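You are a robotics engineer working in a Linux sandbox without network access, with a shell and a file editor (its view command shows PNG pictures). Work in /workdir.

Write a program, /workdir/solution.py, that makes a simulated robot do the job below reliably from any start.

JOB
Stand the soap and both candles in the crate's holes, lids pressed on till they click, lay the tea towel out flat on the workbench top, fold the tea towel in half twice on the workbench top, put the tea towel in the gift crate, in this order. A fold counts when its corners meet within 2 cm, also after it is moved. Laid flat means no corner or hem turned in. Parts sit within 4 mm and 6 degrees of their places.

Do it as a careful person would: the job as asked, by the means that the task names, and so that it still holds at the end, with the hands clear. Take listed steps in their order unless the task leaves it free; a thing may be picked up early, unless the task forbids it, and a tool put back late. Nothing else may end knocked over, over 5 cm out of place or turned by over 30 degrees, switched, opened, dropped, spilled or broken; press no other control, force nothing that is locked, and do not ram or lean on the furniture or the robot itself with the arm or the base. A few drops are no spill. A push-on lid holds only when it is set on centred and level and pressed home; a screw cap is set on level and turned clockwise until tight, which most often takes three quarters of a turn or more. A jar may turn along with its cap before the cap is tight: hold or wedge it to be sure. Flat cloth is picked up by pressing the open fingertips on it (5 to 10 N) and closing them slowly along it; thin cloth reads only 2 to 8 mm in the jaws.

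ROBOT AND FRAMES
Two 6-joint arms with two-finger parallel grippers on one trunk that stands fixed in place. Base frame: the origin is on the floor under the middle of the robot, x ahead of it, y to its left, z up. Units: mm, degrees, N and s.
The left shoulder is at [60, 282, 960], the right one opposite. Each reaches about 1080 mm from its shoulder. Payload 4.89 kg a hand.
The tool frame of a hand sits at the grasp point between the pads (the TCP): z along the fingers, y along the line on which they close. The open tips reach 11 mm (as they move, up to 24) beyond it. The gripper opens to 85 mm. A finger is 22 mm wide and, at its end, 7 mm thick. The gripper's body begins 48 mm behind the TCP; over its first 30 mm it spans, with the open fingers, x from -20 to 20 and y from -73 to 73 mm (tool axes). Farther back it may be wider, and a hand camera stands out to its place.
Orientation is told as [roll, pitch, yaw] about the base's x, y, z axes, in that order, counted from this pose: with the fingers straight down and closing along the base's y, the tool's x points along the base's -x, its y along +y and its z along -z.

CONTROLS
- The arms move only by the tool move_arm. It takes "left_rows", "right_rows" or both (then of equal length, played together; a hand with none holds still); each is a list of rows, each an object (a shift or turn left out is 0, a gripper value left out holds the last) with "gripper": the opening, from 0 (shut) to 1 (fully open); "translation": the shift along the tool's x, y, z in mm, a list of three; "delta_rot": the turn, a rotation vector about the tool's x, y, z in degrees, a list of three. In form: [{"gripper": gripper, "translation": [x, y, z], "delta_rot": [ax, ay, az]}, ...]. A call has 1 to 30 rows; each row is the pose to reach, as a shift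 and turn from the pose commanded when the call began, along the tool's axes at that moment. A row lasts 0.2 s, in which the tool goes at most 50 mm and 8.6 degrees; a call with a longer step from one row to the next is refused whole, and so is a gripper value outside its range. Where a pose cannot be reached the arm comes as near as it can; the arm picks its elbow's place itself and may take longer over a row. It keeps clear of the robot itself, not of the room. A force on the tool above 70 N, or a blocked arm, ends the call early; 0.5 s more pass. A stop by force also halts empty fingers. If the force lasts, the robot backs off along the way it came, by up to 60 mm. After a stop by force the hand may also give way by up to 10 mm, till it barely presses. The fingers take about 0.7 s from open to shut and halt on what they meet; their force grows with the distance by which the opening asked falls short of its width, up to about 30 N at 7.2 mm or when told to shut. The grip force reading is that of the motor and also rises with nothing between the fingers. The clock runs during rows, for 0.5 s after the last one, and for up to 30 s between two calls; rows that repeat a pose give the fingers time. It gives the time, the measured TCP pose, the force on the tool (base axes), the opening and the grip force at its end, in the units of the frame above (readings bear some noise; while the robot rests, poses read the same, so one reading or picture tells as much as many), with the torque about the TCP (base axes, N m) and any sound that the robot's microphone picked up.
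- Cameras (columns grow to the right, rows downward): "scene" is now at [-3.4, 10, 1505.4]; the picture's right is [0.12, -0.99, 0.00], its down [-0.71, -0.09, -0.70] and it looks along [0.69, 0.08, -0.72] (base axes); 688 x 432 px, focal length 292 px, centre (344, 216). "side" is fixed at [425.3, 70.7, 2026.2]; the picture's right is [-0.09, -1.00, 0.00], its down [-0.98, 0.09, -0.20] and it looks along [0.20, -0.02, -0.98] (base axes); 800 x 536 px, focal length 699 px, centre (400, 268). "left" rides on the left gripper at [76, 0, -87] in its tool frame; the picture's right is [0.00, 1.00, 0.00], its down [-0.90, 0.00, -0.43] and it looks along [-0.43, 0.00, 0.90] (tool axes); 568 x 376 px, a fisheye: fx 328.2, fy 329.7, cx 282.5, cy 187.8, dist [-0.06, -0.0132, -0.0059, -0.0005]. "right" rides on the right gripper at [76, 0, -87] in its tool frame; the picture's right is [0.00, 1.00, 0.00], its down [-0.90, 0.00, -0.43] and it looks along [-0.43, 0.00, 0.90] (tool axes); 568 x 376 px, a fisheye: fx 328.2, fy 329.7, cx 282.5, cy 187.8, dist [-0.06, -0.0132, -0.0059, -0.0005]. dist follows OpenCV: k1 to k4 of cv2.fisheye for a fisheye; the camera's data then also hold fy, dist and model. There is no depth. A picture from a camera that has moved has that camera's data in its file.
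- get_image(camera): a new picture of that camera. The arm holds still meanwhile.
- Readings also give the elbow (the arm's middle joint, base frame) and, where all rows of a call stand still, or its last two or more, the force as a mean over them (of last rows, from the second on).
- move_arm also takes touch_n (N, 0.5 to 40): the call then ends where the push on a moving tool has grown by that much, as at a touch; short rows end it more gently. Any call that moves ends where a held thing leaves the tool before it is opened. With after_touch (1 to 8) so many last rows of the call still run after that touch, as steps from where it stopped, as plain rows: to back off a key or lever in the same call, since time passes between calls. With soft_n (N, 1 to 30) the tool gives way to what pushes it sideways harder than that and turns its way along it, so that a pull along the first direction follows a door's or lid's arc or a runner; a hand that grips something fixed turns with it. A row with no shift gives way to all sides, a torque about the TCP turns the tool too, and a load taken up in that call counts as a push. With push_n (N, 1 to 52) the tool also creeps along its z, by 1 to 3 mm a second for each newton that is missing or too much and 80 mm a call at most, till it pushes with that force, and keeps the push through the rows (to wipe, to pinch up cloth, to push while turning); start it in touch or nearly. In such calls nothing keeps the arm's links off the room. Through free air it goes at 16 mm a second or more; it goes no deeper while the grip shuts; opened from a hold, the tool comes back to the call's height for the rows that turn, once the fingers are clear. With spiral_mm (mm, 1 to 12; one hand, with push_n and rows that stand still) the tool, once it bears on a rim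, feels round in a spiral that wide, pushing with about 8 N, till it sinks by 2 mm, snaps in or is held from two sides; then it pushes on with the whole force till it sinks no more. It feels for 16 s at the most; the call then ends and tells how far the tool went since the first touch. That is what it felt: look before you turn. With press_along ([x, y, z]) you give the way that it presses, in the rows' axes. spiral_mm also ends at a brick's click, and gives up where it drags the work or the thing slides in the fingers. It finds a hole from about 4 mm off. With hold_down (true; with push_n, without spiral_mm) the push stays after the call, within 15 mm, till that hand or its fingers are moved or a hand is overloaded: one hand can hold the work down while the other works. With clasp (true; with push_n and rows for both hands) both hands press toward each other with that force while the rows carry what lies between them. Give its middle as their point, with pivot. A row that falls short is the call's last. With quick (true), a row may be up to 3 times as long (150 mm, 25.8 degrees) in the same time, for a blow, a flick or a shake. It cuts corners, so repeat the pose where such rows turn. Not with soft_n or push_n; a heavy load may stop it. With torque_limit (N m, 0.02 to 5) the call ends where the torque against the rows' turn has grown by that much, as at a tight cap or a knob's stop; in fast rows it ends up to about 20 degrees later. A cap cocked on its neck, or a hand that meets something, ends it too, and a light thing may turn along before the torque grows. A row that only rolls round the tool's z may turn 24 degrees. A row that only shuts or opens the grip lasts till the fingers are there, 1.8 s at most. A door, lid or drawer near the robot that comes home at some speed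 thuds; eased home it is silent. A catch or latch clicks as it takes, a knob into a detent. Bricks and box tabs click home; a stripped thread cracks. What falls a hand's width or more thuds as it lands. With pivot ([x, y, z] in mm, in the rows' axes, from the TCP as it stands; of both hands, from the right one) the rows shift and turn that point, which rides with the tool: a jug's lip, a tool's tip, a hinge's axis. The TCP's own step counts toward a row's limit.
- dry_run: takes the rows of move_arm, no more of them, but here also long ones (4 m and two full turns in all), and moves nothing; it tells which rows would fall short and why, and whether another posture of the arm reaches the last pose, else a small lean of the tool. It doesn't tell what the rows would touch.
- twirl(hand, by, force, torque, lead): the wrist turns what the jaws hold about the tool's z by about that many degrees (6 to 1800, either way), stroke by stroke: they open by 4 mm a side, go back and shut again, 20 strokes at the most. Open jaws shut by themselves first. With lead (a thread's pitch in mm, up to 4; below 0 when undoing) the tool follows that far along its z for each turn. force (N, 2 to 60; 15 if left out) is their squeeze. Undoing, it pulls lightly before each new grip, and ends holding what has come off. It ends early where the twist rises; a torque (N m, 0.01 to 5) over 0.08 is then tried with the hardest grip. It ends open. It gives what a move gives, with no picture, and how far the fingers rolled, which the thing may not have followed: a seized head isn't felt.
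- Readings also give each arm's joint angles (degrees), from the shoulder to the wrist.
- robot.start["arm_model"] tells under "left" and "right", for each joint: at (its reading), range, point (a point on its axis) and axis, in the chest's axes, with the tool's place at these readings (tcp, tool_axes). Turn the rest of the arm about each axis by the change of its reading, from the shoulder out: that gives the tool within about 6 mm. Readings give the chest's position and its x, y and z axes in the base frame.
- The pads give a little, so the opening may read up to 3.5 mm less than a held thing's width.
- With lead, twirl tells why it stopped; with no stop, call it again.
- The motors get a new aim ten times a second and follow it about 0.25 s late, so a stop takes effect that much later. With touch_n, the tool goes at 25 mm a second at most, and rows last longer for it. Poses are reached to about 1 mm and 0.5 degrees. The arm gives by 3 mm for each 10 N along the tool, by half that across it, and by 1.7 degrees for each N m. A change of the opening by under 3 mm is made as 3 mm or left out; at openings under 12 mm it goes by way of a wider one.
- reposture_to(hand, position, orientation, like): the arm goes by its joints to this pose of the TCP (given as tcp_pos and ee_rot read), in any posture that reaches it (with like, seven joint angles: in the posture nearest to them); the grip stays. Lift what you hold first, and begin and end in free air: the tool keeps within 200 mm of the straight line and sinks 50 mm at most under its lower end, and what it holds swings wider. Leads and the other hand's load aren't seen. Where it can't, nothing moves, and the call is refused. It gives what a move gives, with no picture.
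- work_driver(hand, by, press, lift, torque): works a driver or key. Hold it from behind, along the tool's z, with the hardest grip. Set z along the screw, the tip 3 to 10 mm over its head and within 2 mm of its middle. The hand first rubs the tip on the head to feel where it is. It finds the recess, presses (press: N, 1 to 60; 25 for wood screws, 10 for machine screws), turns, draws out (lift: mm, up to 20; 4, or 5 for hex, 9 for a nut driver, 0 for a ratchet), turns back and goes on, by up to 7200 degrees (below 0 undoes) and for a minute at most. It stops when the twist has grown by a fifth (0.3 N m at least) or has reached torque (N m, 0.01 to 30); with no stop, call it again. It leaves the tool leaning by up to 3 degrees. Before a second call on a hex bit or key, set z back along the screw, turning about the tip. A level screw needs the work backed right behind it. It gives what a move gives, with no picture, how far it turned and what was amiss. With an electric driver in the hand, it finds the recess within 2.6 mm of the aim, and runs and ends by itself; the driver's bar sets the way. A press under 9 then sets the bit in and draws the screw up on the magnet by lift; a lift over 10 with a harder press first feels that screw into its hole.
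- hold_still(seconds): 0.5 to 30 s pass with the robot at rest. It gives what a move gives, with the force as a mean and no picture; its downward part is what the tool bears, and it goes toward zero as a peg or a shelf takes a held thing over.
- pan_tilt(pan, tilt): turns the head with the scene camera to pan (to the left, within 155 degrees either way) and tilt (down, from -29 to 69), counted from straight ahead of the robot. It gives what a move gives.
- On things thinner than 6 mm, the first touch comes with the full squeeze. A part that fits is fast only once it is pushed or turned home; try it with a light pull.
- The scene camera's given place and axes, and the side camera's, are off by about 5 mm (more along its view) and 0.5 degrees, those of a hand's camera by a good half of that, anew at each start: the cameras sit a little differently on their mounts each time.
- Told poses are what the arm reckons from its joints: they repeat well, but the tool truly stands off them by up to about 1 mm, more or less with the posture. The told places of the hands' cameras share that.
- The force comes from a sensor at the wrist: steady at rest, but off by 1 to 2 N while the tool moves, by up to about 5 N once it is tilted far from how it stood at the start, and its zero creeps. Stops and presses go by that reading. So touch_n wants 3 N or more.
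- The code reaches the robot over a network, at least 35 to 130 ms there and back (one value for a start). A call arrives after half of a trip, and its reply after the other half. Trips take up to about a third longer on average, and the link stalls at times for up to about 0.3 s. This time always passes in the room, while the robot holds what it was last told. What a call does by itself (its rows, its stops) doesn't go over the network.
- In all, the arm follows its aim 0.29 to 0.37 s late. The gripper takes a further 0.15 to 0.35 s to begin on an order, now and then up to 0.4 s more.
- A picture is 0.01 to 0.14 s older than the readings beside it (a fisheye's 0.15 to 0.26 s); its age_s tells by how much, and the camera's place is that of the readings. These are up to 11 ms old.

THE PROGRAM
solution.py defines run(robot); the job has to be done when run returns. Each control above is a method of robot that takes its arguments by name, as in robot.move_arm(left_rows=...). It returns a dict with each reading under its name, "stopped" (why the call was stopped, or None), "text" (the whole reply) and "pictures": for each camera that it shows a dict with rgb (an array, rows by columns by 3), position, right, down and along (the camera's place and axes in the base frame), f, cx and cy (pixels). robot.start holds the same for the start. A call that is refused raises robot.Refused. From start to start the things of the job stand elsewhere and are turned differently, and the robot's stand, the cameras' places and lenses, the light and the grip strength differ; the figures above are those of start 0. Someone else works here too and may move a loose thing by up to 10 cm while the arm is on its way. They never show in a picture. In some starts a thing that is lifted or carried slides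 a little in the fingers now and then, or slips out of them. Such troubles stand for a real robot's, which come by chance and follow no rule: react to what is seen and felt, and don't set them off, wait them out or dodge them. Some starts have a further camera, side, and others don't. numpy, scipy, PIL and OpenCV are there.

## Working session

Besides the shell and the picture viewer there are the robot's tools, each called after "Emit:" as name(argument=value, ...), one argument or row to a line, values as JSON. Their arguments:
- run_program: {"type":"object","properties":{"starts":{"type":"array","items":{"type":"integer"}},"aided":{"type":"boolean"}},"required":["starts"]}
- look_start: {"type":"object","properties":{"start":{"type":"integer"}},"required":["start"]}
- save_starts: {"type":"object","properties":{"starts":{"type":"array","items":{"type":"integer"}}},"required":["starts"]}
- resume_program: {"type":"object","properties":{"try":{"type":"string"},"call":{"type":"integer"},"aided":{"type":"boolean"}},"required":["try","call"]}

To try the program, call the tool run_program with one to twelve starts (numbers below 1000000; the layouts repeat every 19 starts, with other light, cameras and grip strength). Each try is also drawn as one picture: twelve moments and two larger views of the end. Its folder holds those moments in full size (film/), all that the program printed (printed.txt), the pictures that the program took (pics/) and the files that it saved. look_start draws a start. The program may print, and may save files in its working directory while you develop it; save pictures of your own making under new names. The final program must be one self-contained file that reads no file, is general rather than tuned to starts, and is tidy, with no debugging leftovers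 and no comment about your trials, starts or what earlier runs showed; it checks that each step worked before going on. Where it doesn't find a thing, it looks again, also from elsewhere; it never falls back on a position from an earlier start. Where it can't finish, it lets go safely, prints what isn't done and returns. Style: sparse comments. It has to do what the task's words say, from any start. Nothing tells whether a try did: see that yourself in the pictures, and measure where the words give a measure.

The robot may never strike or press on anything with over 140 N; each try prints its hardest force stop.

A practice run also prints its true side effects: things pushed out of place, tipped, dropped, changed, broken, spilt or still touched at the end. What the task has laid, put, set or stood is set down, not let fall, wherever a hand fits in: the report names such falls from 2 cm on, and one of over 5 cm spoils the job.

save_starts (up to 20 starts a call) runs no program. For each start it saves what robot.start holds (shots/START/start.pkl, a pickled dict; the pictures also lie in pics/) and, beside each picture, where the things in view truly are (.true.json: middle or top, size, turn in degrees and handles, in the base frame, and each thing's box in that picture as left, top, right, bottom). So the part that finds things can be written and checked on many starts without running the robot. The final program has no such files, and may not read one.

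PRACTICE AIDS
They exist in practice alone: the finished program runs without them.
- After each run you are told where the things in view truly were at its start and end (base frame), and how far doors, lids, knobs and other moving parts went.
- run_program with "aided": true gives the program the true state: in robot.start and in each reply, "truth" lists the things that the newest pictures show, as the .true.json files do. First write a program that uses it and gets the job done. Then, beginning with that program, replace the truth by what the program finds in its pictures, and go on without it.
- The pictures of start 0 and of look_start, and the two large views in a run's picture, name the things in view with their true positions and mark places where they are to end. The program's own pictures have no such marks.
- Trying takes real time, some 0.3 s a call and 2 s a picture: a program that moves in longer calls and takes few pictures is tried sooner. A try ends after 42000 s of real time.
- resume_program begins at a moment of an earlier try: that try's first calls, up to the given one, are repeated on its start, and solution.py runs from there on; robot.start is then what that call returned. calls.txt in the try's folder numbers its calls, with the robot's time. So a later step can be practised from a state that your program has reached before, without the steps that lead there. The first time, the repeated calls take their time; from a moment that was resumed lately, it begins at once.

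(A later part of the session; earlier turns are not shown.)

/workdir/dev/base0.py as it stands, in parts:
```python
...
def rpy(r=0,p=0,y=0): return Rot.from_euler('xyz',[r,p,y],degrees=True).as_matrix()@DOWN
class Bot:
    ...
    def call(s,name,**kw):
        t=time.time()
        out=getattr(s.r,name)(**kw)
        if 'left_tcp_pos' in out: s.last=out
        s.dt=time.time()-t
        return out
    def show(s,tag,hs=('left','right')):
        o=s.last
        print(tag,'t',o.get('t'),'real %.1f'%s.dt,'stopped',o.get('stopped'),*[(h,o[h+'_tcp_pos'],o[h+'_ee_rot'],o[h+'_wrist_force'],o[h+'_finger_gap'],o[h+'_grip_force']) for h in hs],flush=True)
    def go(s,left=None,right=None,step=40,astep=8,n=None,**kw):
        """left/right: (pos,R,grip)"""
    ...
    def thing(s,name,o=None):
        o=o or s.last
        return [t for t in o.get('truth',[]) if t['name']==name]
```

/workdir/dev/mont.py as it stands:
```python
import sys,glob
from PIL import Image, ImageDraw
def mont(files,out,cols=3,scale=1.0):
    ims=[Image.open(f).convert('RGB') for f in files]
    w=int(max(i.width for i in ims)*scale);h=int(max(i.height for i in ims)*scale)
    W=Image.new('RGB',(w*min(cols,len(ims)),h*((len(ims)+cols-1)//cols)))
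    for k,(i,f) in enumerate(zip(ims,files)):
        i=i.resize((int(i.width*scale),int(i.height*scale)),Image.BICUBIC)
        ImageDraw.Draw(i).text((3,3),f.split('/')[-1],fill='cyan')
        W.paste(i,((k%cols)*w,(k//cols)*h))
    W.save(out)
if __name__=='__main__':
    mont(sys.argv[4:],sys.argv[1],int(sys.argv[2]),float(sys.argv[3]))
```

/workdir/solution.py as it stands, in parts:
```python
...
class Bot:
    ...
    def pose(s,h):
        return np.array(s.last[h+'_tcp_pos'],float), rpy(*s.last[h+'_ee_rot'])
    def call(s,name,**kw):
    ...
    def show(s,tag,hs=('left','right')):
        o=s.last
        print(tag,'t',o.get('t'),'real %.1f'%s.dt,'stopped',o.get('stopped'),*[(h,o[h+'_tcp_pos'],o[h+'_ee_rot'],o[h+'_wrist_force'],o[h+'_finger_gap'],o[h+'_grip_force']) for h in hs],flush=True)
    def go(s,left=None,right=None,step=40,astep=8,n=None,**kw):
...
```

View /workdir/viz/m.png

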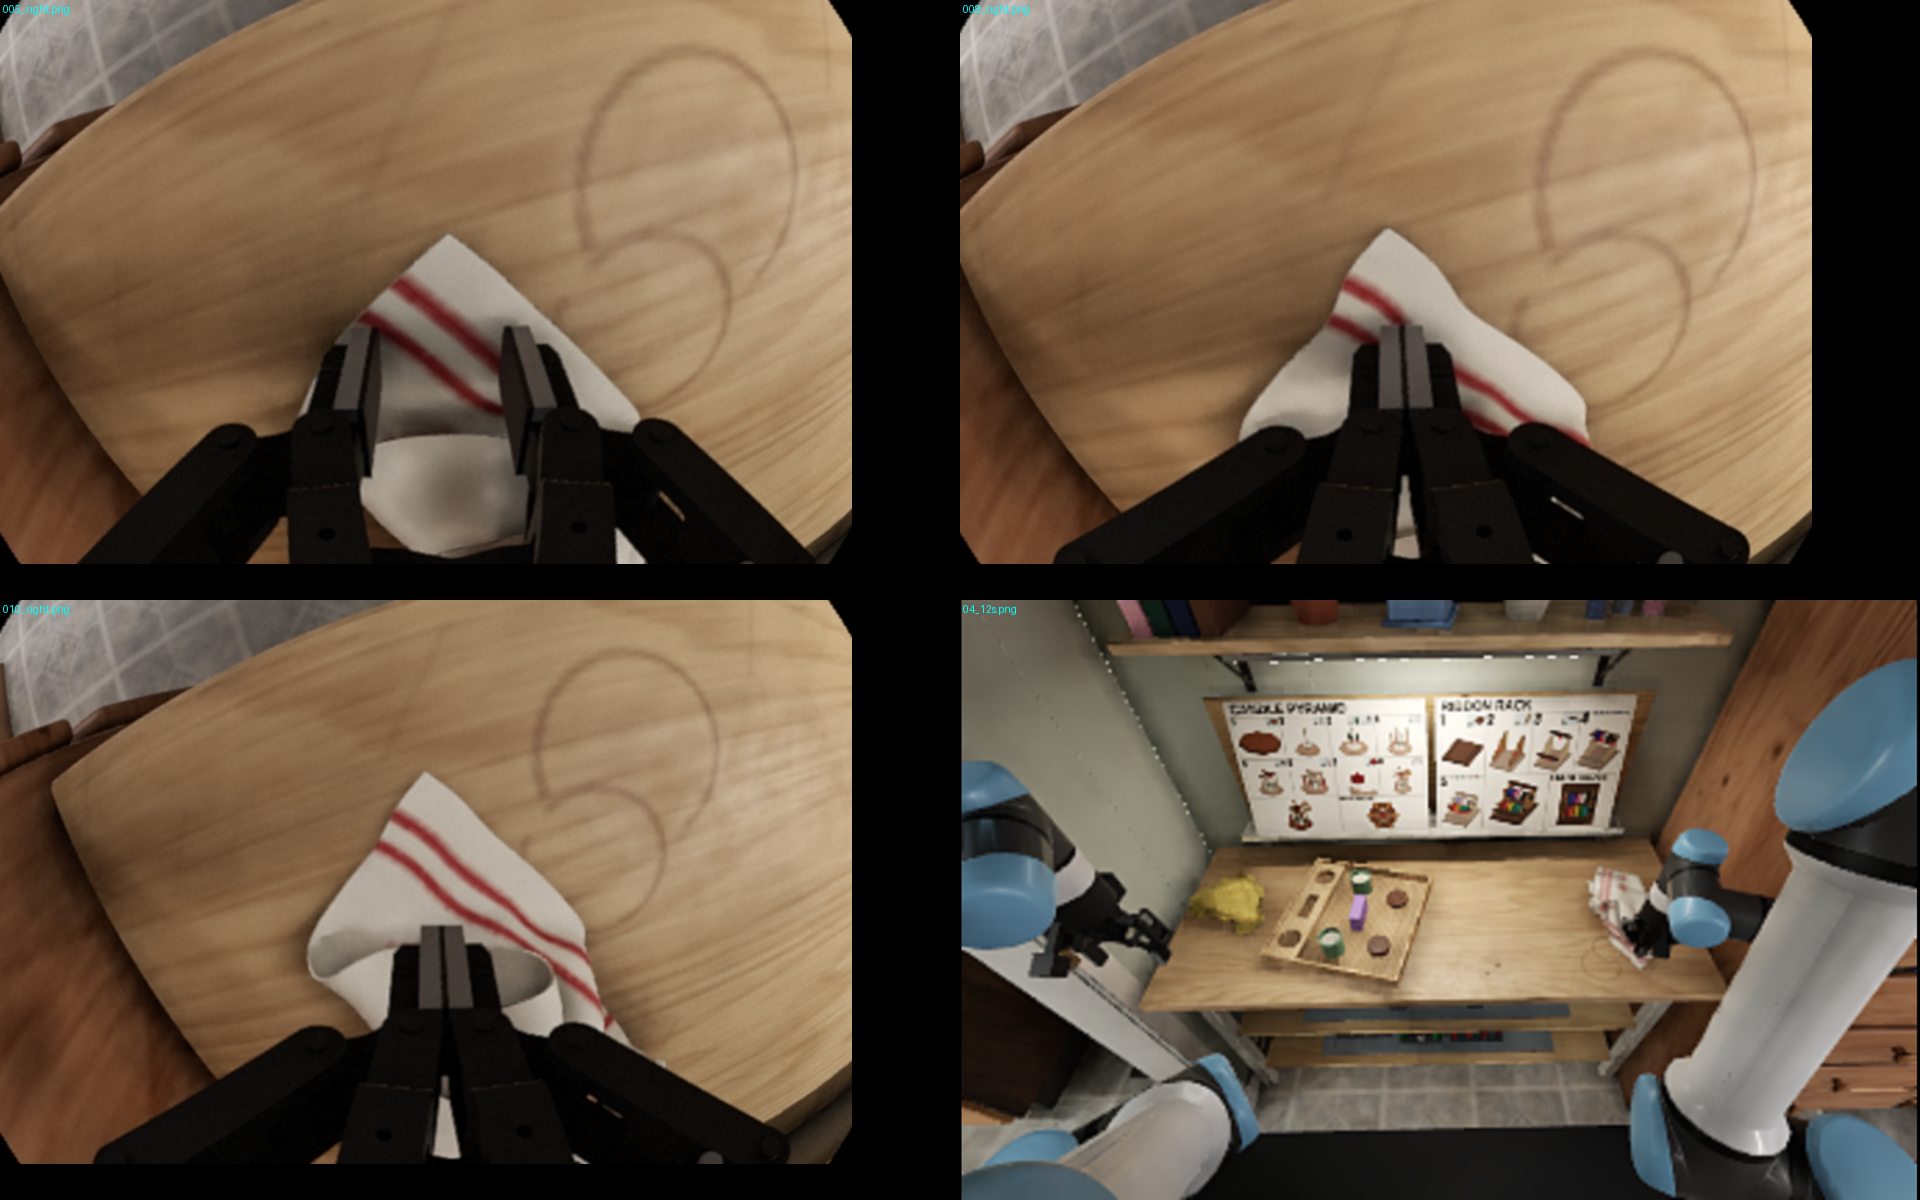

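```bash
cd /workdir; cat dev/base0.py - > solution.py <<'E'

def tw(b,cam='scene'):
    o=b.call('get_image',camera=cam)
    t=b.thing('tea towel',o)
    if t: print('   towel',t[0]['own_corners'],t[0]['lies_open'],t[0]['top_z'])
    return t[0] if t else None
def run(robot):
    b=Bot(robot)
    t=b.thing('tea towel')[0]
    c=np.array(t['own_corners'][3]); a=math.radians(-18); d=np.array([math.cos(a),math.sin(a)])
    R=rpy(0,0,-18)
    for dist,g in ((42,0.65),(55,0.9)):
        p=c[:2]+dist*d
        b.go(left=([350,450,1000],rpy(),1),right=([*p,850],R,g)); b.show('above',['right'])
        b.go(right=([*p,768],R,g))
        b.call('move_arm',right_rows=[dict(gripper=g)]*4,push_n=7); b.show('press',['right'])
        tw(b,'right')
        rows=[dict(gripper=float(x)) for x in np.linspace(g,g/2,5)]
        b.call('move_arm',right_rows=rows,push_n=7); b.show('pinch',['right'])
        tw(b,'right')
        rows=[dict(gripper=float(x)) for x in np.linspace(g/2,0,5)]
        b.call('move_arm',right_rows=rows,push_n=7); b.show('pinch',['right'])
        tw(b,'right')
        b.go(right=([*p,820],R,0),step=10); b.show('lift',['right'])
        tw(b,'right')
        if b.last['right_finger_gap']>0.5: break
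    b.go(right=([560,-300,1050],R,0),step=30); b.show('lift',['right']); tw(b)
    b.go(right=([560,-260,1330],R,0),step=30); b.show('lift',['right']); tw(b)
    b.call('hold_still',seconds=2); b.show('hold',['right']); tw(b); tw(b,'right')
E
```

```text
(no output)
```

Emit:
run_program(
  starts=[2],
  aided=true,
)

```text
start 2: the program ran to its end; ended at 23 s after 17 calls; force stops 0; side effects: gift towel is still touched; picture: runs/005_start2/film.png
truly, at the start (base frame, mm): green potted candle middle [537.0, 231.0, 770.0], turned -14.0 degrees; green potted candle middle [715.0, 188.0, 770.0], turned -14.0 degrees; purple soap bar middle [620.0, 183.0, 770.0], turned -6.0 degrees; wooden candle lid middle [535.0, 132.0, 756.0], turned -14.0 degrees; wooden candle lid middle [671.0, 99.0, 756.0], turned -14.0 degrees; tea towel middle [647.0, -420.0, 765.0], its own corners [[623.0, -433.0, 741.0], [760.0, -403.0, 741.0], [636.0, -349.0, 777.0], [479.0, -421.0, 741.0]], 18% lying open; workbench top top [648.0, 10.0, 740.0], turned -90.0 degrees; gift crate top [615.0, 164.0, 746.0], turned -14.0 degrees; ribbon rack leaflet middle [851.0, -210.0, 991.0], turned -90.0 degrees; gift crate middle [623.0, 198.0, 756.0], turned -14.0 degrees; candle pyramid leaflet middle [851.0, 230.0, 991.0], turned -90.0 degrees
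truly, at the end (base frame, mm): green potted candle middle [537.0, 231.0, 770.0], turned -14.0 degrees; green potted candle middle [715.0, 188.0, 770.0], turned -14.0 degrees; purple soap bar middle [620.0, 183.0, 770.0], turned -6.0 degrees; wooden candle lid middle [535.0, 132.0, 756.0], turned -14.0 degrees; wooden candle lid middle [671.0, 99.0, 756.0], turned -14.0 degrees; tea towel middle [579.0, -270.0, 1080.0], its own corners [[564.0, -270.0, 1050.0], [572.0, -338.0, 824.0], [520.0, -284.0, 919.0], [532.0, -255.0, 1330.0]], 11% lying open; workbench top top [648.0, 10.0, 740.0], turned -90.0 degrees; gift crate top [615.0, 164.0, 746.0], turned -14.0 degrees; yellow baby t-shirt middle [678.0, 500.0, 763.0], its own corners (two of the hem, then the upper outer ends) [[734.0, 451.0, 775.0], [582.0, 450.0, 742.0], [664.0, 596.0, 741.0], [753.0, 468.0, 767.0]], the middle of its top edge [745.0, 455.0, 742.0], 25% lying open; gift crate middle [623.0, 198.0, 756.0], turned -14.0 degrees; ribbon rack leaflet middle [851.0, -210.0, 991.0], turned -90.0 degrees
above t 2.5 real 2.3 stopped None ('right', [519.1, -433.9, 850.4], [0.1, 0.1, -18.1], [0.1, 0.3, 0.5], 55.2, 0.1)
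press t 5.3 real 5.8 stopped None ('right', [519.0, -434.0, 762.5], [0.1, 0.1, -18.1], [0.6, -0.9, 2.4], 55.2, 0.4)
   towel [[623.0, -433.0, 741.0], [760.0, -403.0, 741.0], [633.0, -350.0, 779.0], [481.0, -414.0, 741.0]] 0.18 805.0
pinch t 8.5 real 11.4 stopped None ('right', [519.0, -434.2, 766.0], [0.0, -0.3, -18.0], [0.5, 1.1, 7.0], 27.2, 1.2)
   towel [[623.0, -433.0, 741.0], [760.0, -403.0, 741.0], [628.0, -353.0, 785.0], [493.0, -411.0, 760.0]] 0.18 803.0
pinch t 12.2 real 16.6 stopped None ('right', [519.0, -434.2, 766.4], [-0.2, -0.3, -17.9], [-1.0, 1.1, 6.7], 2.4, 32.0)
   towel [[623.0, -433.0, 741.0], [760.0, -403.0, 741.0], [624.0, -355.0, 784.0], [491.0, -430.0, 767.0]] 0.17 801.0
lift t 14.2 real 12.3 stopped None ('right', [518.6, -434.1, 817.7], [0.0, 0.4, -17.9], [0.2, -0.3, -0.8], 2.4, 32.2)
   towel [[623.0, -433.0, 741.0], [760.0, -403.0, 741.0], [625.0, -354.0, 781.0], [490.0, -430.0, 819.0]] 0.17 820.0
lift t 17.0 real 17.5 stopped None ('right', [559.5, -300.4, 1050.2], [0.0, -0.2, -17.9], [-0.1, 0.0, -0.4], 2.4, 32.0)
   towel [[558.0, -302.0, 773.0], [706.0, -395.0, 741.0], [646.0, -323.0, 848.0], [531.0, -296.0, 1051.0]] 0.14 1052.0
lift t 19.8 real 15.6 stopped None ('right', [560.2, -259.7, 1329.1], [-0.2, 0.1, -18.3], [0.2, -0.9, -0.4], 2.4, 32.2)
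   towel [[561.0, -266.0, 1049.0], [583.0, -330.0, 822.0], [519.0, -283.0, 919.0], [532.0, -255.0, 1330.0]] 0.11 1331.0
hold t 22.4 real 13.1 stopped None ('right', [560.0, -259.7, 1329.3], [-0.2, 0.0, -18.3], [-0.1, -0.8, -0.9], 2.4, 32.0)
   towel [[564.0, -270.0, 1050.0], [570.0, -337.0, 824.0], [519.0, -281.0, 919.0], [532.0, -255.0, 1330.0]] 0.11 1331.0
   towel [[564.0, -270.0, 1050.0], [571.0, -338.0, 824.0], [519.0, -283.0, 919.0], [532.0, -255.0, 1330.0]] 0.11 1331.0
```

```bash
cd /workdir; python3 dev/mont.py viz/m.png 3 1 $(ls runs/005_start2/pics/*.png | sed -n 5,20p)
```

```text
(no output)
```

View /workdir/viz/m.png

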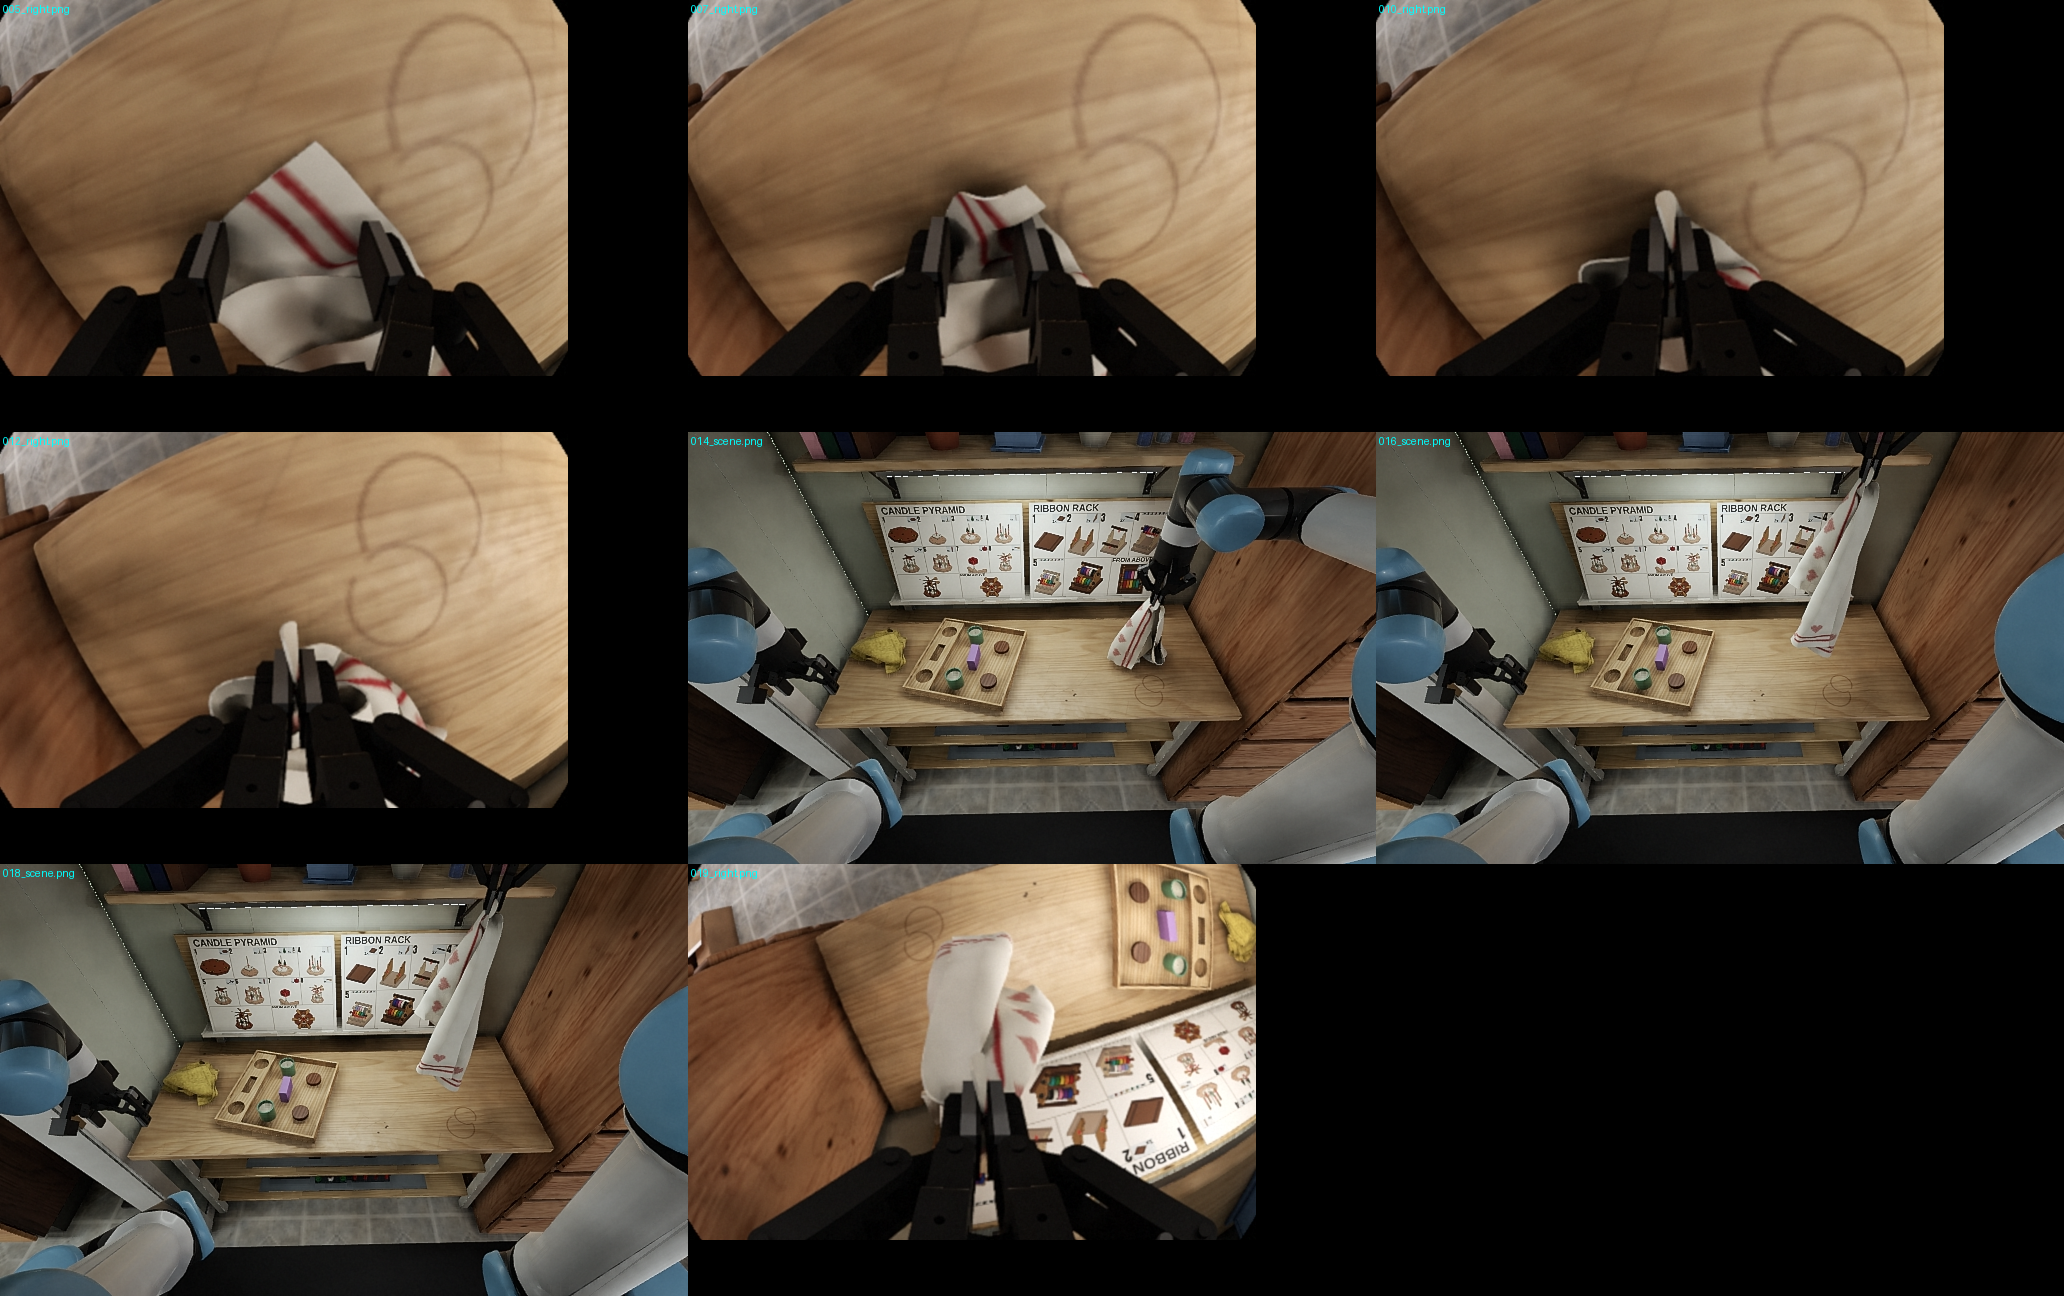

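```bash
cd /workdir; mkdir -p src; cat > src/a_geom.py <<'E'
import math

import cv2
import numpy as np
from scipy import ndimage, optimize
from scipy.spatial.transform import Rotation

HANDS = ("left", "right")
SIDE = {"left": 1.0, "right": -1.0}
OTHER = {"left": "right", "right": "left"}
UP = np.array([0.0, 0.0, 1.0])
FINGERS_DOWN = np.diag([-1.0, 1.0, -1.0])
FULL_GAP = 85.0


class Trouble(Exception):
    """A step did not work."""


def unit(v):
    v = np.asarray(v, float)
    return v / max(np.linalg.norm(v), 1e-9)


def dist(a, b):
    return float(np.linalg.norm(np.asarray(a, float) - np.asarray(b, float)))


def heading(deg):
    return np.array([math.cos(math.radians(deg)), math.sin(math.radians(deg))])


def bearing(v):
    return math.degrees(math.atan2(v[1], v[0]))


def wrap(deg, period=360.0):
    return (deg + period / 2) % period - period / 2


def normal(v):
    return np.array([-v[1], v[0]])


def at(xy, z):
    return np.array([xy[0], xy[1], z], float)


def turned(axis, deg):
    return Rotation.from_rotvec(unit(axis) * math.radians(deg)).as_matrix()


def tool(yaw=0.0, pitch=0.0, roll=0.0):
    """Fingers down; pitch swings them toward heading(yaw), roll to the left of it."""
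    return Rotation.from_euler("ZYX", [yaw, -pitch, roll], degrees=True).as_matrix() @ FINGERS_DOWN


def angle_between(r0, r1):
    return math.degrees(math.acos(np.clip((np.trace(r0.T @ r1) - 1) / 2, -1, 1)))


def tip_reach(gap):
    """How far the fingertips stand beyond the TCP at an opening."""
    return 24.0 - 57.0 * (1 - math.sqrt(1 - (max(gap / 2 - 5.5, 0) / 57.0) ** 2))


E
cat > src/b_motion.py <<'E'
# ---------------------------------------------------------------- arms

def arm_posture(hand, p, r):
    """Joint angles and link centres of the elbow-up posture, or None if there is none."""
    s = SIDE[hand]
    base = np.array([60.0, 420.0 * s, 960.0])
    wrist = p - 242.0 * r[:, 2]
    d = wrist - base
    rho = math.hypot(d[0], d[1])
    if rho < 170:
        return None
    phi = math.atan2(d[1], d[0]) + s * math.asin(134.5 / rho)
    ahead = np.array([math.cos(phi), math.sin(phi), 0.0])
    out = s * np.array([-ahead[1], ahead[0], 0.0])
    link = s * np.cross(r[:, 2], out)
    if np.linalg.norm(link) < 0.25:
        return None
    link = unit(link)
    knuckle = wrist - 100.0 * link
    run, rise = (knuckle - base) @ ahead, knuckle[2] - base[2]
    c = (run ** 2 + rise ** 2 - 425.0 ** 2 - 392.2 ** 2) / (2 * 425.0 * 392.2)
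    if not -0.9 < c < 0.95:
        return None
    bend = math.acos(c)
    lift = math.atan2(rise, run) + math.atan2(392.2 * math.sin(bend), 425.0 + 392.2 * c)
    elbow = base + 425.0 * (math.cos(lift) * ahead + math.sin(lift) * UP)
    spin = math.degrees(math.atan2(np.cross(link, r[:, 0]) @ r[:, 2], -link @ r[:, 0]))
    x, y, z = r.T
    links = [(base - 138 * out, elbow - 138 * out, 62), (elbow - 158 * out, elbow - 7 * out, 65),
             (elbow - 7 * out, knuckle + 127 * out, 45), (knuckle + 142 * out, knuckle, 48),
             (knuckle - 15 * link, wrist, 48), (wrist - 15 * z, p - 130 * z, 46),
             (p - 92 * z - 40 * y, p - 92 * z + 40 * y, 32), (p - 62 * z - 52 * y, p - 62 * z + 52 * y, 21),
             (p - 108 * z + 40 * x, p - 100 * z + 84 * x, 25)]
    return spin, links


def arm_spheres(hand, p, r):
    posture = arm_posture(hand, p, r)
    if posture is None or abs(posture[0]) > 168:
        return None
    balls = []
    for a, b, radius in posture[1]:
        n = int(dist(a, b) / (0.7 * radius)) + 2
        balls.append(np.column_stack([np.linspace(a, b, n), np.full(n, radius)]))
    return np.vstack(balls)


class Bench:
    """The workbench and the furniture around it, as boxes along the base's axes."""

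    DEPTH, WIDTH = 459.0, 1180.0

    def __init__(self, front, right, top):
        self.front, self.right, self.top = front, right, top
        self.back, self.left = front + self.DEPTH, right + self.WIDTH
        self.ledge = front + 368
        f, r, l, z = front, right, self.left, top
        self.boxes = np.array([
            [f, r, z - 40, f + 600, l, z],
            [f - 30, r - 900, 0, f + 600, r - 22, 2200],
            [f - 70, r - 900, 0, f, r - 150, 2200],
            [f - 50, l + 12, 0, f + 600, l + 130, 2400],
            [f + 368, r + 125, z, f + 600, l - 125, z + 115],
            [f + 390, r, z, f + 600, l, z + 230],
            [f + 420, r, z, f + 600, l, 2400],
            [f + 310, r + 80, z + 510, f + 600, l - 80, z + 900]])
        self.crate = None

    def gap(self, balls):
        c = balls[:, None, :3]
        outside = np.maximum(np.maximum(self.boxes[:, :3] - c, c - self.boxes[:, 3:]), 0)
        gaps = np.linalg.norm(outside, axis=2).min(1)
        if self.crate is not None:
            gaps = np.minimum(gaps, self.crate.gap(balls[:, :3]))
        return float((gaps - balls[:, 3]).min())


class Arms:
    """Moves the hands to poses in the base frame and keeps the arms off the furniture."""

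    def __init__(self, robot):
        self.robot = robot
        self.state = robot.start
        self.bench = None

    def call(self, name, **arguments):
        try:
            self.state = getattr(self.robot, name)(**arguments)
        except self.robot.Refused as refusal:
            raise Trouble(f"{name} was refused: {refusal}") from refusal
        return self.state

    def pos(self, hand):
        return np.array(self.state[hand + "_tcp_pos"], float)

    def rot(self, hand):
        return Rotation.from_euler("xyz", self.state[hand + "_ee_rot"], degrees=True).as_matrix() @ FINGERS_DOWN

    def pose(self, hand):
        return self.pos(hand), self.rot(hand)

    def gap(self, hand):
        return float(self.state[hand + "_finger_gap"])

    def force(self, hand):
        return np.array(self.state[hand + "_wrist_force"], float)

    def clearance(self, poses, alone=False):
        """Least distance of the posed arms from the furniture and from each other."""
        balls = {}
        for hand in HANDS:
            if hand in poses or not alone:
                balls[hand] = arm_spheres(hand, *poses.get(hand, self.pose(hand))[:2])
        if any(balls[hand] is None for hand in poses):
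            return -1000.0
        least = min(self.bench.gap(balls[hand]) for hand in poses)
        a, b = balls.get("left"), balls.get("right")
        if a is not None and b is not None:
            apart = np.linalg.norm(a[:, None, :3] - b[None, :, :3], axis=2) - a[:, None, 3] - b[None, :, 3]
            least = min(least, float(apart.min()) - 15)
        return least

    def plan(self, waypoints, step=45.0, swing=8.0, start=None):
        """Rows of poses through waypoints, each a dict of hand: (position, rotation[, gap])."""
        hands = {hand for w in waypoints for hand in w}
        now = {hand: (start[hand][:2] if start and hand in start else self.pose(hand)) for hand in hands}
        rows = []
        for w in waypoints:
            legs = {}
            for hand in hands:
                p0, r0 = now[hand]
                p1, r1, *gap = w.get(hand, now[hand])
                legs[hand] = (p0, np.asarray(p1, float), r0, *self.swing_and_spin(hand, p0, r0, p1, r1), gap)
                now[hand] = (np.asarray(p1, float), r1)
            n = max(max(dist(p0, p1) / step, math.hypot(np.linalg.norm(lean), spin) / swing)
                    for p0, p1, _, lean, spin, _ in legs.values())
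            n = max(1, math.ceil(n))
            for f in np.arange(1, n + 1) / n:
                rows.append({hand: (p0 + f * (p1 - p0),
                                    Rotation.from_rotvec(f * lean, degrees=True).as_matrix() @ r0
                                    @ turned(UP, f * spin), *gap)
                             for hand, (p0, p1, r0, lean, spin, gap) in legs.items()})
        return rows

    @staticmethod
    def swing_and_spin(hand, p0, r0, p1, r1):
        """Splits a turn into a lean of the fingers and a roll that stays in the wrist's range."""
        axis = np.cross(r0[:, 2], r1[:, 2])
        lean = unit(axis) * math.degrees(math.atan2(np.linalg.norm(axis), r0[:, 2] @ r1[:, 2]))
        rest = (Rotation.from_rotvec(lean, degrees=True).as_matrix() @ r0).T @ r1
        spin = math.degrees(math.atan2(rest[1, 0], rest[0, 0]))
        a, b = arm_posture(hand, p0, r0), arm_posture(hand, np.asarray(p1, float), r1)
        if a and b:
            spin += 360 * round((b[0] - a[0] - spin) / 360)
        return lean, spin

    def path_clearance(self, rows, alone=False):
        return min(self.clearance(row, alone) for row in rows)

    def play(self, rows, **options):
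        """Plays rows of poses; returns why they were stopped, if they were."""
        for first in range(0, len(rows), 30):
            arguments = {}
            for hand in rows[0]:
                p0, r0 = self.pose(hand)
                arguments[hand + "_rows"] = []
                for row in rows[first:first + 30]:
                    p, r, *gap = row[hand]
                    entry = {"translation": (r0.T @ (p - p0)).tolist(),
                             "delta_rot": Rotation.from_matrix(r0.T @ r).as_rotvec(degrees=True).tolist()}
                    if gap:
                        entry["gripper"] = min(1.0, gap[0] / FULL_GAP)
                    arguments[hand + "_rows"].append(entry)
            stopped = self.call("move_arm", **arguments, **options)["stopped"]
            if stopped:
                return stopped
        return None

    def move(self, *waypoints, step=45.0, swing=8.0, **options):
        rows = self.plan(waypoints, step, swing)
        now = self.clearance({hand: self.pose(hand) for hand in rows[0]})
        if self.path_clearance(rows) < min(now - 1, 2.0):
            raise Trouble("the way is not clear")
        return self.play(rows, **options)

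    def fingers(self, gaps, **options):
        """Plays finger openings, a list for each hand, with the hands where they are."""
        return self.call("move_arm", **{hand + "_rows": [{"gripper": min(1.0, float(g) / FULL_GAP)} for g in gs]
                                        for hand, gs in gaps.items()}, **options)["stopped"]

    def picture(self, camera):
        return self.robot.get_image(camera=camera)["pictures"][camera]


E
cat > dev/exp_common.py <<'E'
import time
class XArms(Arms):
    def call(self,name,**kw):
        t=time.time(); o=super().call(name,**kw); self.dt=time.time()-t
        self.n=getattr(self,'n',0)+1
        return o
    def show(s,tag,hs=HANDS):
        o=s.state
        print(tag,'t',o.get('t'),'real %.0f'%s.dt,('STOP '+o['stopped'][:70]) if o.get('stopped') else '',*[(h[0],o[h+'_tcp_pos'],o[h+'_wrist_force'],o[h+'_finger_gap']) for h in hs],flush=True)
    def tw(s,cam='scene',tag=''):
        o=s.robot.get_image(camera=cam)
        t=[t for t in o['truth'] if t['name']=='tea towel']
        if t: print('   towel',tag,str(t[0]['own_corners']).replace('.0',''),t[0]['lies_open'],t[0]['top_z'],flush=True)
        return np.array(t[0]['own_corners']) if t else None
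def setup(robot):
    a=XArms(robot)
    T=robot.start.get('truth') or []
    if not any(t['name']=='workbench top' for t in T): T=robot.get_image(camera='scene')['truth']
    b=[t for t in T if t['name']=='workbench top'][0]
    a.bench=Bench(b['top'][0]-229.5,b['top'][1]-590,740.0)
    a.truth=T
    return a
def lean_for(a,hand,p,yaws,pitches=(0,10,-10,20,-20,30,-30,40,-40,50),margin=15,alone=True):
    for pt in pitches:
        for y in yaws:
            if a.clearance({hand:(p,tool(y,pt))},alone)>margin: return y,pt
    raise Trouble('no lean %s %s %s'%(hand,p,yaws))
def tcp_for(xy,z,R,gap):
    """TCP so that the tips' lowest edge is at xy,z"""
    x=R[:,0]; e=-11*x*np.clip(x[2]/0.15,-1,1)
    return at(xy,z)-tip_reach(gap)*R[:,2]-e
def pinch(a,hand,xy,R,g=55,push=7,pics=True,n=8):
    p=tcp_for(xy,743,R,g)
    a.move({hand:(p+[0,0,60],R,g)})
    if pics: a.tw(hand)
    a.move({hand:(p,R,g)},step=20)
    a.fingers({hand:[g]*3+list(np.linspace(g,0,n+1)[1:])},push_n=push); a.show('pinched',[hand])
    if pics: a.tw(hand)
E
cat > dev/mk.sh <<'E'
#!/bin/bash
# experiment build: mk.sh < body
cd /workdir; cat src/a_geom.py src/b_motion.py dev/exp_common.py - > solution.py; python3 -m py_compile solution.py; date
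E
chmod +x dev/mk.sh
python3 - <<'E'
exec(open('src/a_geom.py').read()+open('src/b_motion.py').read())
for h in HANDS:
  for y in (0,30,-30):
    print(h,y,arm_posture(h,np.array([600,285*SIDE[h],900.]),tool(y))[0])
print(tool(0,30)[:,2],tool(0,0,30)[:,2],tool(90,30)[:,2])
E
dev/mk.sh <<'E'
def run(robot):
    a=setup(robot); B=a.bench
    t=[t for t in a.truth if t['name']=='tea towel'][0]
    C=np.array(t['own_corners']); c=C[3]
    d=heading(bearing(np.array(t['centre'])-c)-18)
    xy=c[:2]+40*d
    yaw=bearing(d)
    y,pt=lean_for(a,'right',at(xy,766),[yaw,yaw+180]); print('lean',y,pt)
    R=tool(y,pt)
    a.move({'left':([B.front-60,300,1000],tool()),'right':(at(xy,900),R,55)})
    pinch(a,'right',xy,R)
    cr=[t for t in a.truth if t['name']=='gift crate' and 'centre' in t][0]
    yl=cr['centre'][1]-153*(abs(math.cos(math.radians(cr['yaw'])))+abs(math.sin(math.radians(cr['yaw']))))
    print('free',B.right,yl)
    ym=B.right+420
    a.move({'right':(at(xy,900),R)},{'right':([B.front+150,ym-80,1150],tool(0))},{'right':([B.front+150,ym,1290],tool(0))},step=40); a.show('hang'); a.tw(); a.tw('left')
    a.move({'right':([B.front+150,ym-30,1230],tool(0))},{'right':([B.front+150,ym-130,1090],tool(0))},{'right':([B.front+150,ym-300,960],tool(0,0,-30))},step=30); a.show('drag')
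    C=a.tw()
    c=C[1]; d=unit(a.pos('right')[:2]-c[:2]); xy=c[:2]+38*d; yaw=bearing(d)
    y,pt=lean_for(a,'left',at(xy,766),[yaw],alone=False); print('lean',y,pt)
    R=tool(y,pt)
    a.move({'left':(at(xy+[0,80],950),R,85)}); a.tw('left')
    pinch(a,'left',xy,R)
    x=B.front+60
    a.move({'left':(at(xy,850),R)},{'left':([x,ym+60,1060],tool(-90)),'right':([x,ym-300,1060],tool(90,-20))},step=35); a.show('up'); a.tw()
    a.move({'left':([x,ym+220,1060],tool(-90))},step=5,touch_n=4); a.show('taut'); a.tw()
E
```

```text
left 0 0.05304551645782991
left 30 30.053045516457825
left -30 -29.946954483542168
right 0 -0.05304551645782991
right 30 29.946954483542168
right -30 -30.053045516457825
[ 0.5        0.        -0.8660254] [ 0.         0.5       -0.8660254] [ 1.11022302e-16  5.00000000e-01 -8.66025404e-01]
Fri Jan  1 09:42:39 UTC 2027
```

```bash
cd /workdir; sed -i 's/np.cross(link, r\[:, 0\]) @ r\[:, 2\]/np.cross(r[:, 0], link) @ r[:, 2]/' src/b_motion.py solution.py; grep -n "spin = math.degrees" solution.py
```

```text
93:    spin = math.degrees(math.atan2(np.cross(r[:, 0], link) @ r[:, 2], -link @ r[:, 0]))
217:        spin = math.degrees(math.atan2(rest[1, 0], rest[0, 0]))
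```

Emit:
run_program(
  starts=[2,7,14],
  aided=true,
)

```text
start 2: the program ran to its end; ended at 39 s after 22 calls; force stops 0; side effects: gift towel is still touched; picture: runs/006_start2/film.png
truly, at the start (base frame, mm): green potted candle middle [537.0, 231.0, 770.0], turned -14.0 degrees; green potted candle middle [715.0, 188.0, 770.0], turned -14.0 degrees; purple soap bar middle [620.0, 183.0, 770.0], turned -6.0 degrees; wooden candle lid middle [535.0, 132.0, 756.0], turned -14.0 degrees; wooden candle lid middle [671.0, 99.0, 756.0], turned -14.0 degrees; tea towel middle [647.0, -420.0, 765.0], its own corners [[623.0, -433.0, 741.0], [760.0, -403.0, 741.0], [636.0, -349.0, 777.0], [479.0, -421.0, 741.0]], 18% lying open; workbench top top [648.0, 10.0, 740.0], turned -90.0 degrees; gift crate top [615.0, 164.0, 746.0], turned -14.0 degrees; ribbon rack leaflet middle [851.0, -210.0, 991.0], turned -90.0 degrees; gift crate middle [623.0, 198.0, 756.0], turned -14.0 degrees; candle pyramid leaflet middle [851.0, 230.0, 991.0], turned -90.0 degrees
truly, at the end (base frame, mm): green potted candle middle [537.0, 231.0, 770.0], turned -14.0 degrees; green potted candle middle [715.0, 188.0, 770.0], turned -14.0 degrees; purple soap bar middle [620.0, 183.0, 770.0], turned -6.0 degrees; wooden candle lid middle [535.0, 132.0, 756.0], turned -14.0 degrees; wooden candle lid middle [671.0, 99.0, 756.0], turned -14.0 degrees; tea towel middle [479.0, -203.0, 960.0], its own corners [[441.0, -204.0, 945.0], [471.0, -91.0, 840.0], [493.0, -217.0, 741.0], [474.0, -484.0, 1050.0]], 16% lying open; workbench top top [648.0, 10.0, 740.0], turned -90.0 degrees; gift crate top [615.0, 164.0, 746.0], turned -14.0 degrees; thread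 spool middle [490.0, -813.0, 935.0], turned -174.0 degrees; ribbon rack leaflet middle [851.0, -210.0, 991.0], turned -90.0 degrees; thread spool middle [492.0, -847.0, 935.0], turned -66.0 degrees
lean -17.65895772114115 0
   towel  [[623, -433, 741], [760, -403, 741], [636, -349, 777], [479, -421, 741]] 0.18 807.0
pinched t 9.7 real 28  ('r', [517.1, -432.6, 766.4], [0.8, -0.4, 2.1], 2.4)
   towel  [[623, -433, 741], [760, -403, 741], [627, -356, 785], [486, -422, 763]] 0.17 805.0
free -580.0 12.530703853023368
hang t 14.1 real 34  ('l', [358.7, 299.7, 999.1], [0.1, 0.3, 0.1], 85.2) ('r', [570.0, -159.5, 1287.8], [0.6, -0.8, -0.9], 2.4)
   towel  [[517, -122, 1018], [654, -153, 862], [534, -80, 870], [537, -158, 1285]] 0.12 1285.0
   towel  [[519, -127, 1017], [655, -152, 862], [533, -77, 872], [537, -158, 1285]] 0.12 1285.0
drag t 18.3 real 31  ('l', [358.7, 299.7, 999.1], [0.2, 0.3, 0.1], 85.2) ('r', [568.5, -460.2, 960.2], [-0.8, -1.7, 0.7], 2.4)
   towel  [[515, -343, 749], [654, -282, 746], [534, -191, 741], [536, -457, 954]] 0.2 954.0
lean -115.63159765041398 20
   towel  [[515, -343, 749], [654, -282, 746], [534, -191, 741], [536, -457, 954]] 0.2 954.0
   towel  [[515, -343, 749], [654, -282, 746], [534, -191, 741], [536, -457, 953]] 0.2 953.0
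pinched t 33.9 real 90  ('l', [637.0, -319.1, 771.7], [-0.1, -0.3, 7.3], 6.8)
   towel  [[512, -317, 746], [665, -300, 743], [566, -188, 741], [536, -457, 953]] 0.18 953.0
up t 37.7 real 35  ('l', [475.3, -112.2, 1057.9], [0.3, -44.4, -0.6], 2.8) ('r', [478.1, -447.6, 1060.1], [-0.1, 42.9, 0.9], 2.4)
   towel  [[446, -206, 951], [476, -83, 839], [515, -225, 741], [475, -489, 1055]] 0.17 1055.0
taut t 39.2 real 15 STOP stopped in row 4 (left hand): the force on the tool changed by as much ('l', [474.1, -106.8, 1058.9], [0.3, -19.3, -0.4], 2.8) ('r', [477.7, -440.9, 1060.6], [-0.2, 18.8, 1.0], 2.4)
   towel  [[447, -205, 944], [470, -92, 840], [492, -217, 741], [474, -484, 1050]] 0.16 1052.0

start 7: the program ran to its end; ended at 40 s after 23 calls; force stops 0; side effects: gift towel is still touched; picture: runs/006_start7/film.png
truly, at the start (base frame, mm): green potted candle middle [622.0, 48.0, 770.0], turned 88.0 degrees; green potted candle middle [628.0, 232.0, 770.0], turned 88.0 degrees; purple soap bar middle [652.0, 139.0, 770.0], turned 96.0 degrees; wooden candle lid middle [719.0, 67.0, 756.0], turned 88.0 degrees; wooden candle lid middle [725.0, 207.0, 756.0], turned 88.0 degrees; tea towel middle [622.0, -367.0, 764.0], its own corners [[595.0, -389.0, 741.0], [739.0, -345.0, 741.0], [620.0, -302.0, 776.0], [466.0, -385.0, 741.0]], 18% lying open; workbench top top [648.0, 60.0, 740.0], turned -90.0 degrees; gift crate top [672.0, 138.0, 746.0], turned 88.0 degrees; ribbon rack leaflet middle [851.0, -160.0, 991.0], turned -90.0 degrees; candle pyramid leaflet middle [851.0, 280.0, 991.0], turned -90.0 degrees; gift crate middle [637.0, 140.0, 756.0], turned 88.0 degrees
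truly, at the end (base frame, mm): green potted candle middle [622.0, 48.0, 770.0], turned 88.0 degrees; green potted candle middle [628.0, 232.0, 770.0], turned 88.0 degrees; purple soap bar middle [652.0, 139.0, 770.0], turned 96.0 degrees; wooden candle lid middle [719.0, 67.0, 756.0], turned 88.0 degrees; wooden candle lid middle [725.0, 207.0, 756.0], turned 88.0 degrees; tea towel middle [484.0, -161.0, 992.0], its own corners [[520.0, -280.0, 880.0], [489.0, 137.0, 1051.0], [477.0, -65.0, 820.0], [463.0, -451.0, 1056.0]], 18% lying open; gift crate top [672.0, 138.0, 746.0], turned 88.0 degrees; gift crate middle [637.0, 140.0, 756.0], turned 88.0 degrees; candle pyramid leaflet middle [851.0, 280.0, 991.0], turned -90.0 degrees
lean -11.41805534482199 10
   towel  [[595, -389, 741], [739, -345, 741], [620, -302, 776], [466, -385, 741]] 0.18 807.0
pinched t 9.6 real 28  ('r', [512.9, -395.1, 766.3], [-5.2, 1.0, 21.7], 8.1)
   towel  [[595, -390, 741], [739, -345, 741], [618, -305, 777], [487, -375, 759]] 0.18 804.0
free -530.0 -18.246419529404307
hang t 14.0 real 31  ('l', [358.6, 300.1, 999.7], [0.0, -0.4, -0.1], 85.2) ('r', [569.0, -108.9, 1287.1], [0.1, -0.1, -0.4], 2.3)
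   towel  [[560, -110, 979], [589, -111, 753], [635, -142, 868], [529, -105, 1286]] 0.13 1286.0
   towel  [[564, -110, 979], [593, -110, 753], [638, -147, 870], [529, -105, 1286]] 0.13 1286.0
drag t 18.2 real 29  ('l', [358.5, 300.0, 999.7], [0.3, -0.6, -0.1], 85.2) ('r', [570.1, -409.8, 959.4], [-1.3, 0.8, 1.0], 2.3)
   towel  [[529, -263, 767], [586, -102, 745], [622, -233, 741], [529, -403, 945]] 0.27 953.0
lean -92.95709509778335 0
   towel  [[529, -263, 767], [586, -102, 745], [622, -233, 741], [529, -403, 945]] 0.27 953.0
   towel  [[529, -263, 767], [586, -102, 745], [622, -233, 741], [529, -402, 945]] 0.27 953.0
pinched t 28.1 real 20  ('l', [585.0, -140.2, 765.6], [1.4, -1.4, 7.2], 2.3)
   towel  [[535, -259, 768], [576, -113, 760], [622, -232, 741], [529, -402, 947]] 0.26 954.0
up t 31.9 real 26  ('l', [478.4, -50.3, 1056.9], [0.4, -0.6, -0.4], 2.3) ('r', [479.0, -410.3, 1059.9], [-1.0, 0.2, 0.8], 2.3)
   towel  [[455, -212, 974], [468, -23, 1052], [485, -138, 785], [469, -454, 1064]] 0.28 1064.0
taut t 40.0 real 9  ('l', [478.3, 109.6, 1060.2], [-0.1, -4.1, -0.4], 2.3) ('r', [478.8, -409.3, 1059.9], [-0.7, 3.5, 0.4], 2.3)
   towel  [[524, -281, 878], [489, 137, 1051], [477, -65, 820], [463, -451, 1056]] 0.18 1061.0

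start 14: the program crashed; ended at 0 s after 0 calls; force stops 0; side effects: none; picture: runs/006_start14/film.png
truly, at the start (base frame, mm): green potted candle middle [626.0, 171.0, 770.0], turned 86.0 degrees; green potted candle middle [638.0, 354.0, 770.0], turned 86.0 degrees; purple soap bar middle [659.0, 261.0, 770.0], turned 94.0 degrees; wooden candle lid middle [724.0, 186.0, 756.0], turned 86.0 degrees; wooden candle lid middle [734.0, 326.0, 756.0], turned 86.0 degrees; tea towel middle [684.0, -299.0, 765.0], its own corners [[678.0, -331.0, 741.0], [769.0, -223.0, 741.0], [653.0, -237.0, 763.0], [548.0, -383.0, 741.0]], 18% lying open; workbench top top [648.0, 160.0, 740.0], turned -90.0 degrees; gift crate top [679.0, 259.0, 746.0], turned 86.0 degrees; ribbon rack leaflet middle [851.0, -60.0, 991.0], turned -90.0 degrees; gift crate middle [644.0, 262.0, 756.0], turned 86.0 degrees; candle pyramid leaflet middle [851.0, 380.0, 991.0], turned -90.0 degrees
truly, at the end (base frame, mm): green potted candle middle [626.0, 171.0, 770.0], turned 86.0 degrees; green potted candle middle [638.0, 354.0, 770.0], turned 86.0 degrees; purple soap bar middle [659.0, 261.0, 770.0], turned 94.0 degrees; wooden candle lid middle [724.0, 186.0, 756.0], turned 86.0 degrees; wooden candle lid middle [734.0, 326.0, 756.0], turned 86.0 degrees; tea towel middle [684.0, -299.0, 765.0], its own corners [[678.0, -331.0, 741.0], [769.0, -223.0, 741.0], [653.0, -237.0, 763.0], [548.0, -383.0, 741.0]], 18% lying open; workbench top top [648.0, 160.0, 740.0], turned -90.0 degrees; gift crate top [679.0, 259.0, 746.0], turned 86.0 degrees; ribbon rack leaflet middle [851.0, -60.0, 991.0], turned -90.0 degrees; gift crate middle [644.0, 262.0, 756.0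], turned 86.0 degrees; candle pyramid leaflet middle [851.0, 380.0, 991.0], turned -90.0 degrees
Traceback (most recent call last):
  File "solution.py", line 306, in run
    y,pt=lean_for(a,'right',at(xy,766),[yaw,yaw+180]); print('lean',y,pt)
         ~~~~~~~~^^^^^^^^^^^^^^^^^^^^^^^^^^^^^^^^^^^^
  File "solution.py", line 287, in lean_for
    raise Trouble('no lean %s %s %s'%(hand,p,yaws))
<run_path>.Trouble: no lean right [ 586.8617284  -373.52550446  766.        ] [13.701429669505718, 193.70142966950573]
```

```bash
cd /workdir; ls -la --time-style=full-iso runs/006_*/ | grep -E "printed|film.png|solution"; python3 dev/mont.py viz/m.png 3 0.95 $(ls runs/006_start2/pics/*.png | sed -n 7,20p | grep -v _right);  python3 dev/mont.py viz/m2.png 3 0.95 $(ls runs/006_start7/pics/*.png | sed -n 5,20p)
```

```text
-rw-r--r-- 1 agent agent 1053885 1970-01-01 00:00:00.000000000 +0000 film.png
-rw-r--r-- 1 agent agent     634 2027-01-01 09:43:20.386037434 +0000 printed.txt
-rw-r--r-- 1 agent agent   13473 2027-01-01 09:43:19.732844573 +0000 solution.py
-rw-r--r-- 1 agent agent 1503826 1970-01-01 00:00:00.000000000 +0000 film.png
-rw-r--r-- 1 agent agent    1774 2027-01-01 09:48:17.306048286 +0000 printed.txt
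-rw-r--r-- 1 agent agent   13473 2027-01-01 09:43:15.919020550 +0000 solution.py
-rw-r--r-- 1 agent agent 1599381 1970-01-01 00:00:00.000000000 +0000 film.png
-rw-r--r-- 1 agent agent    1700 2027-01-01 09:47:40.454046939 +0000 printed.txt
-rw-r--r-- 1 agent agent   13473 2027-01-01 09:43:19.549978424 +0000 solution.py
```

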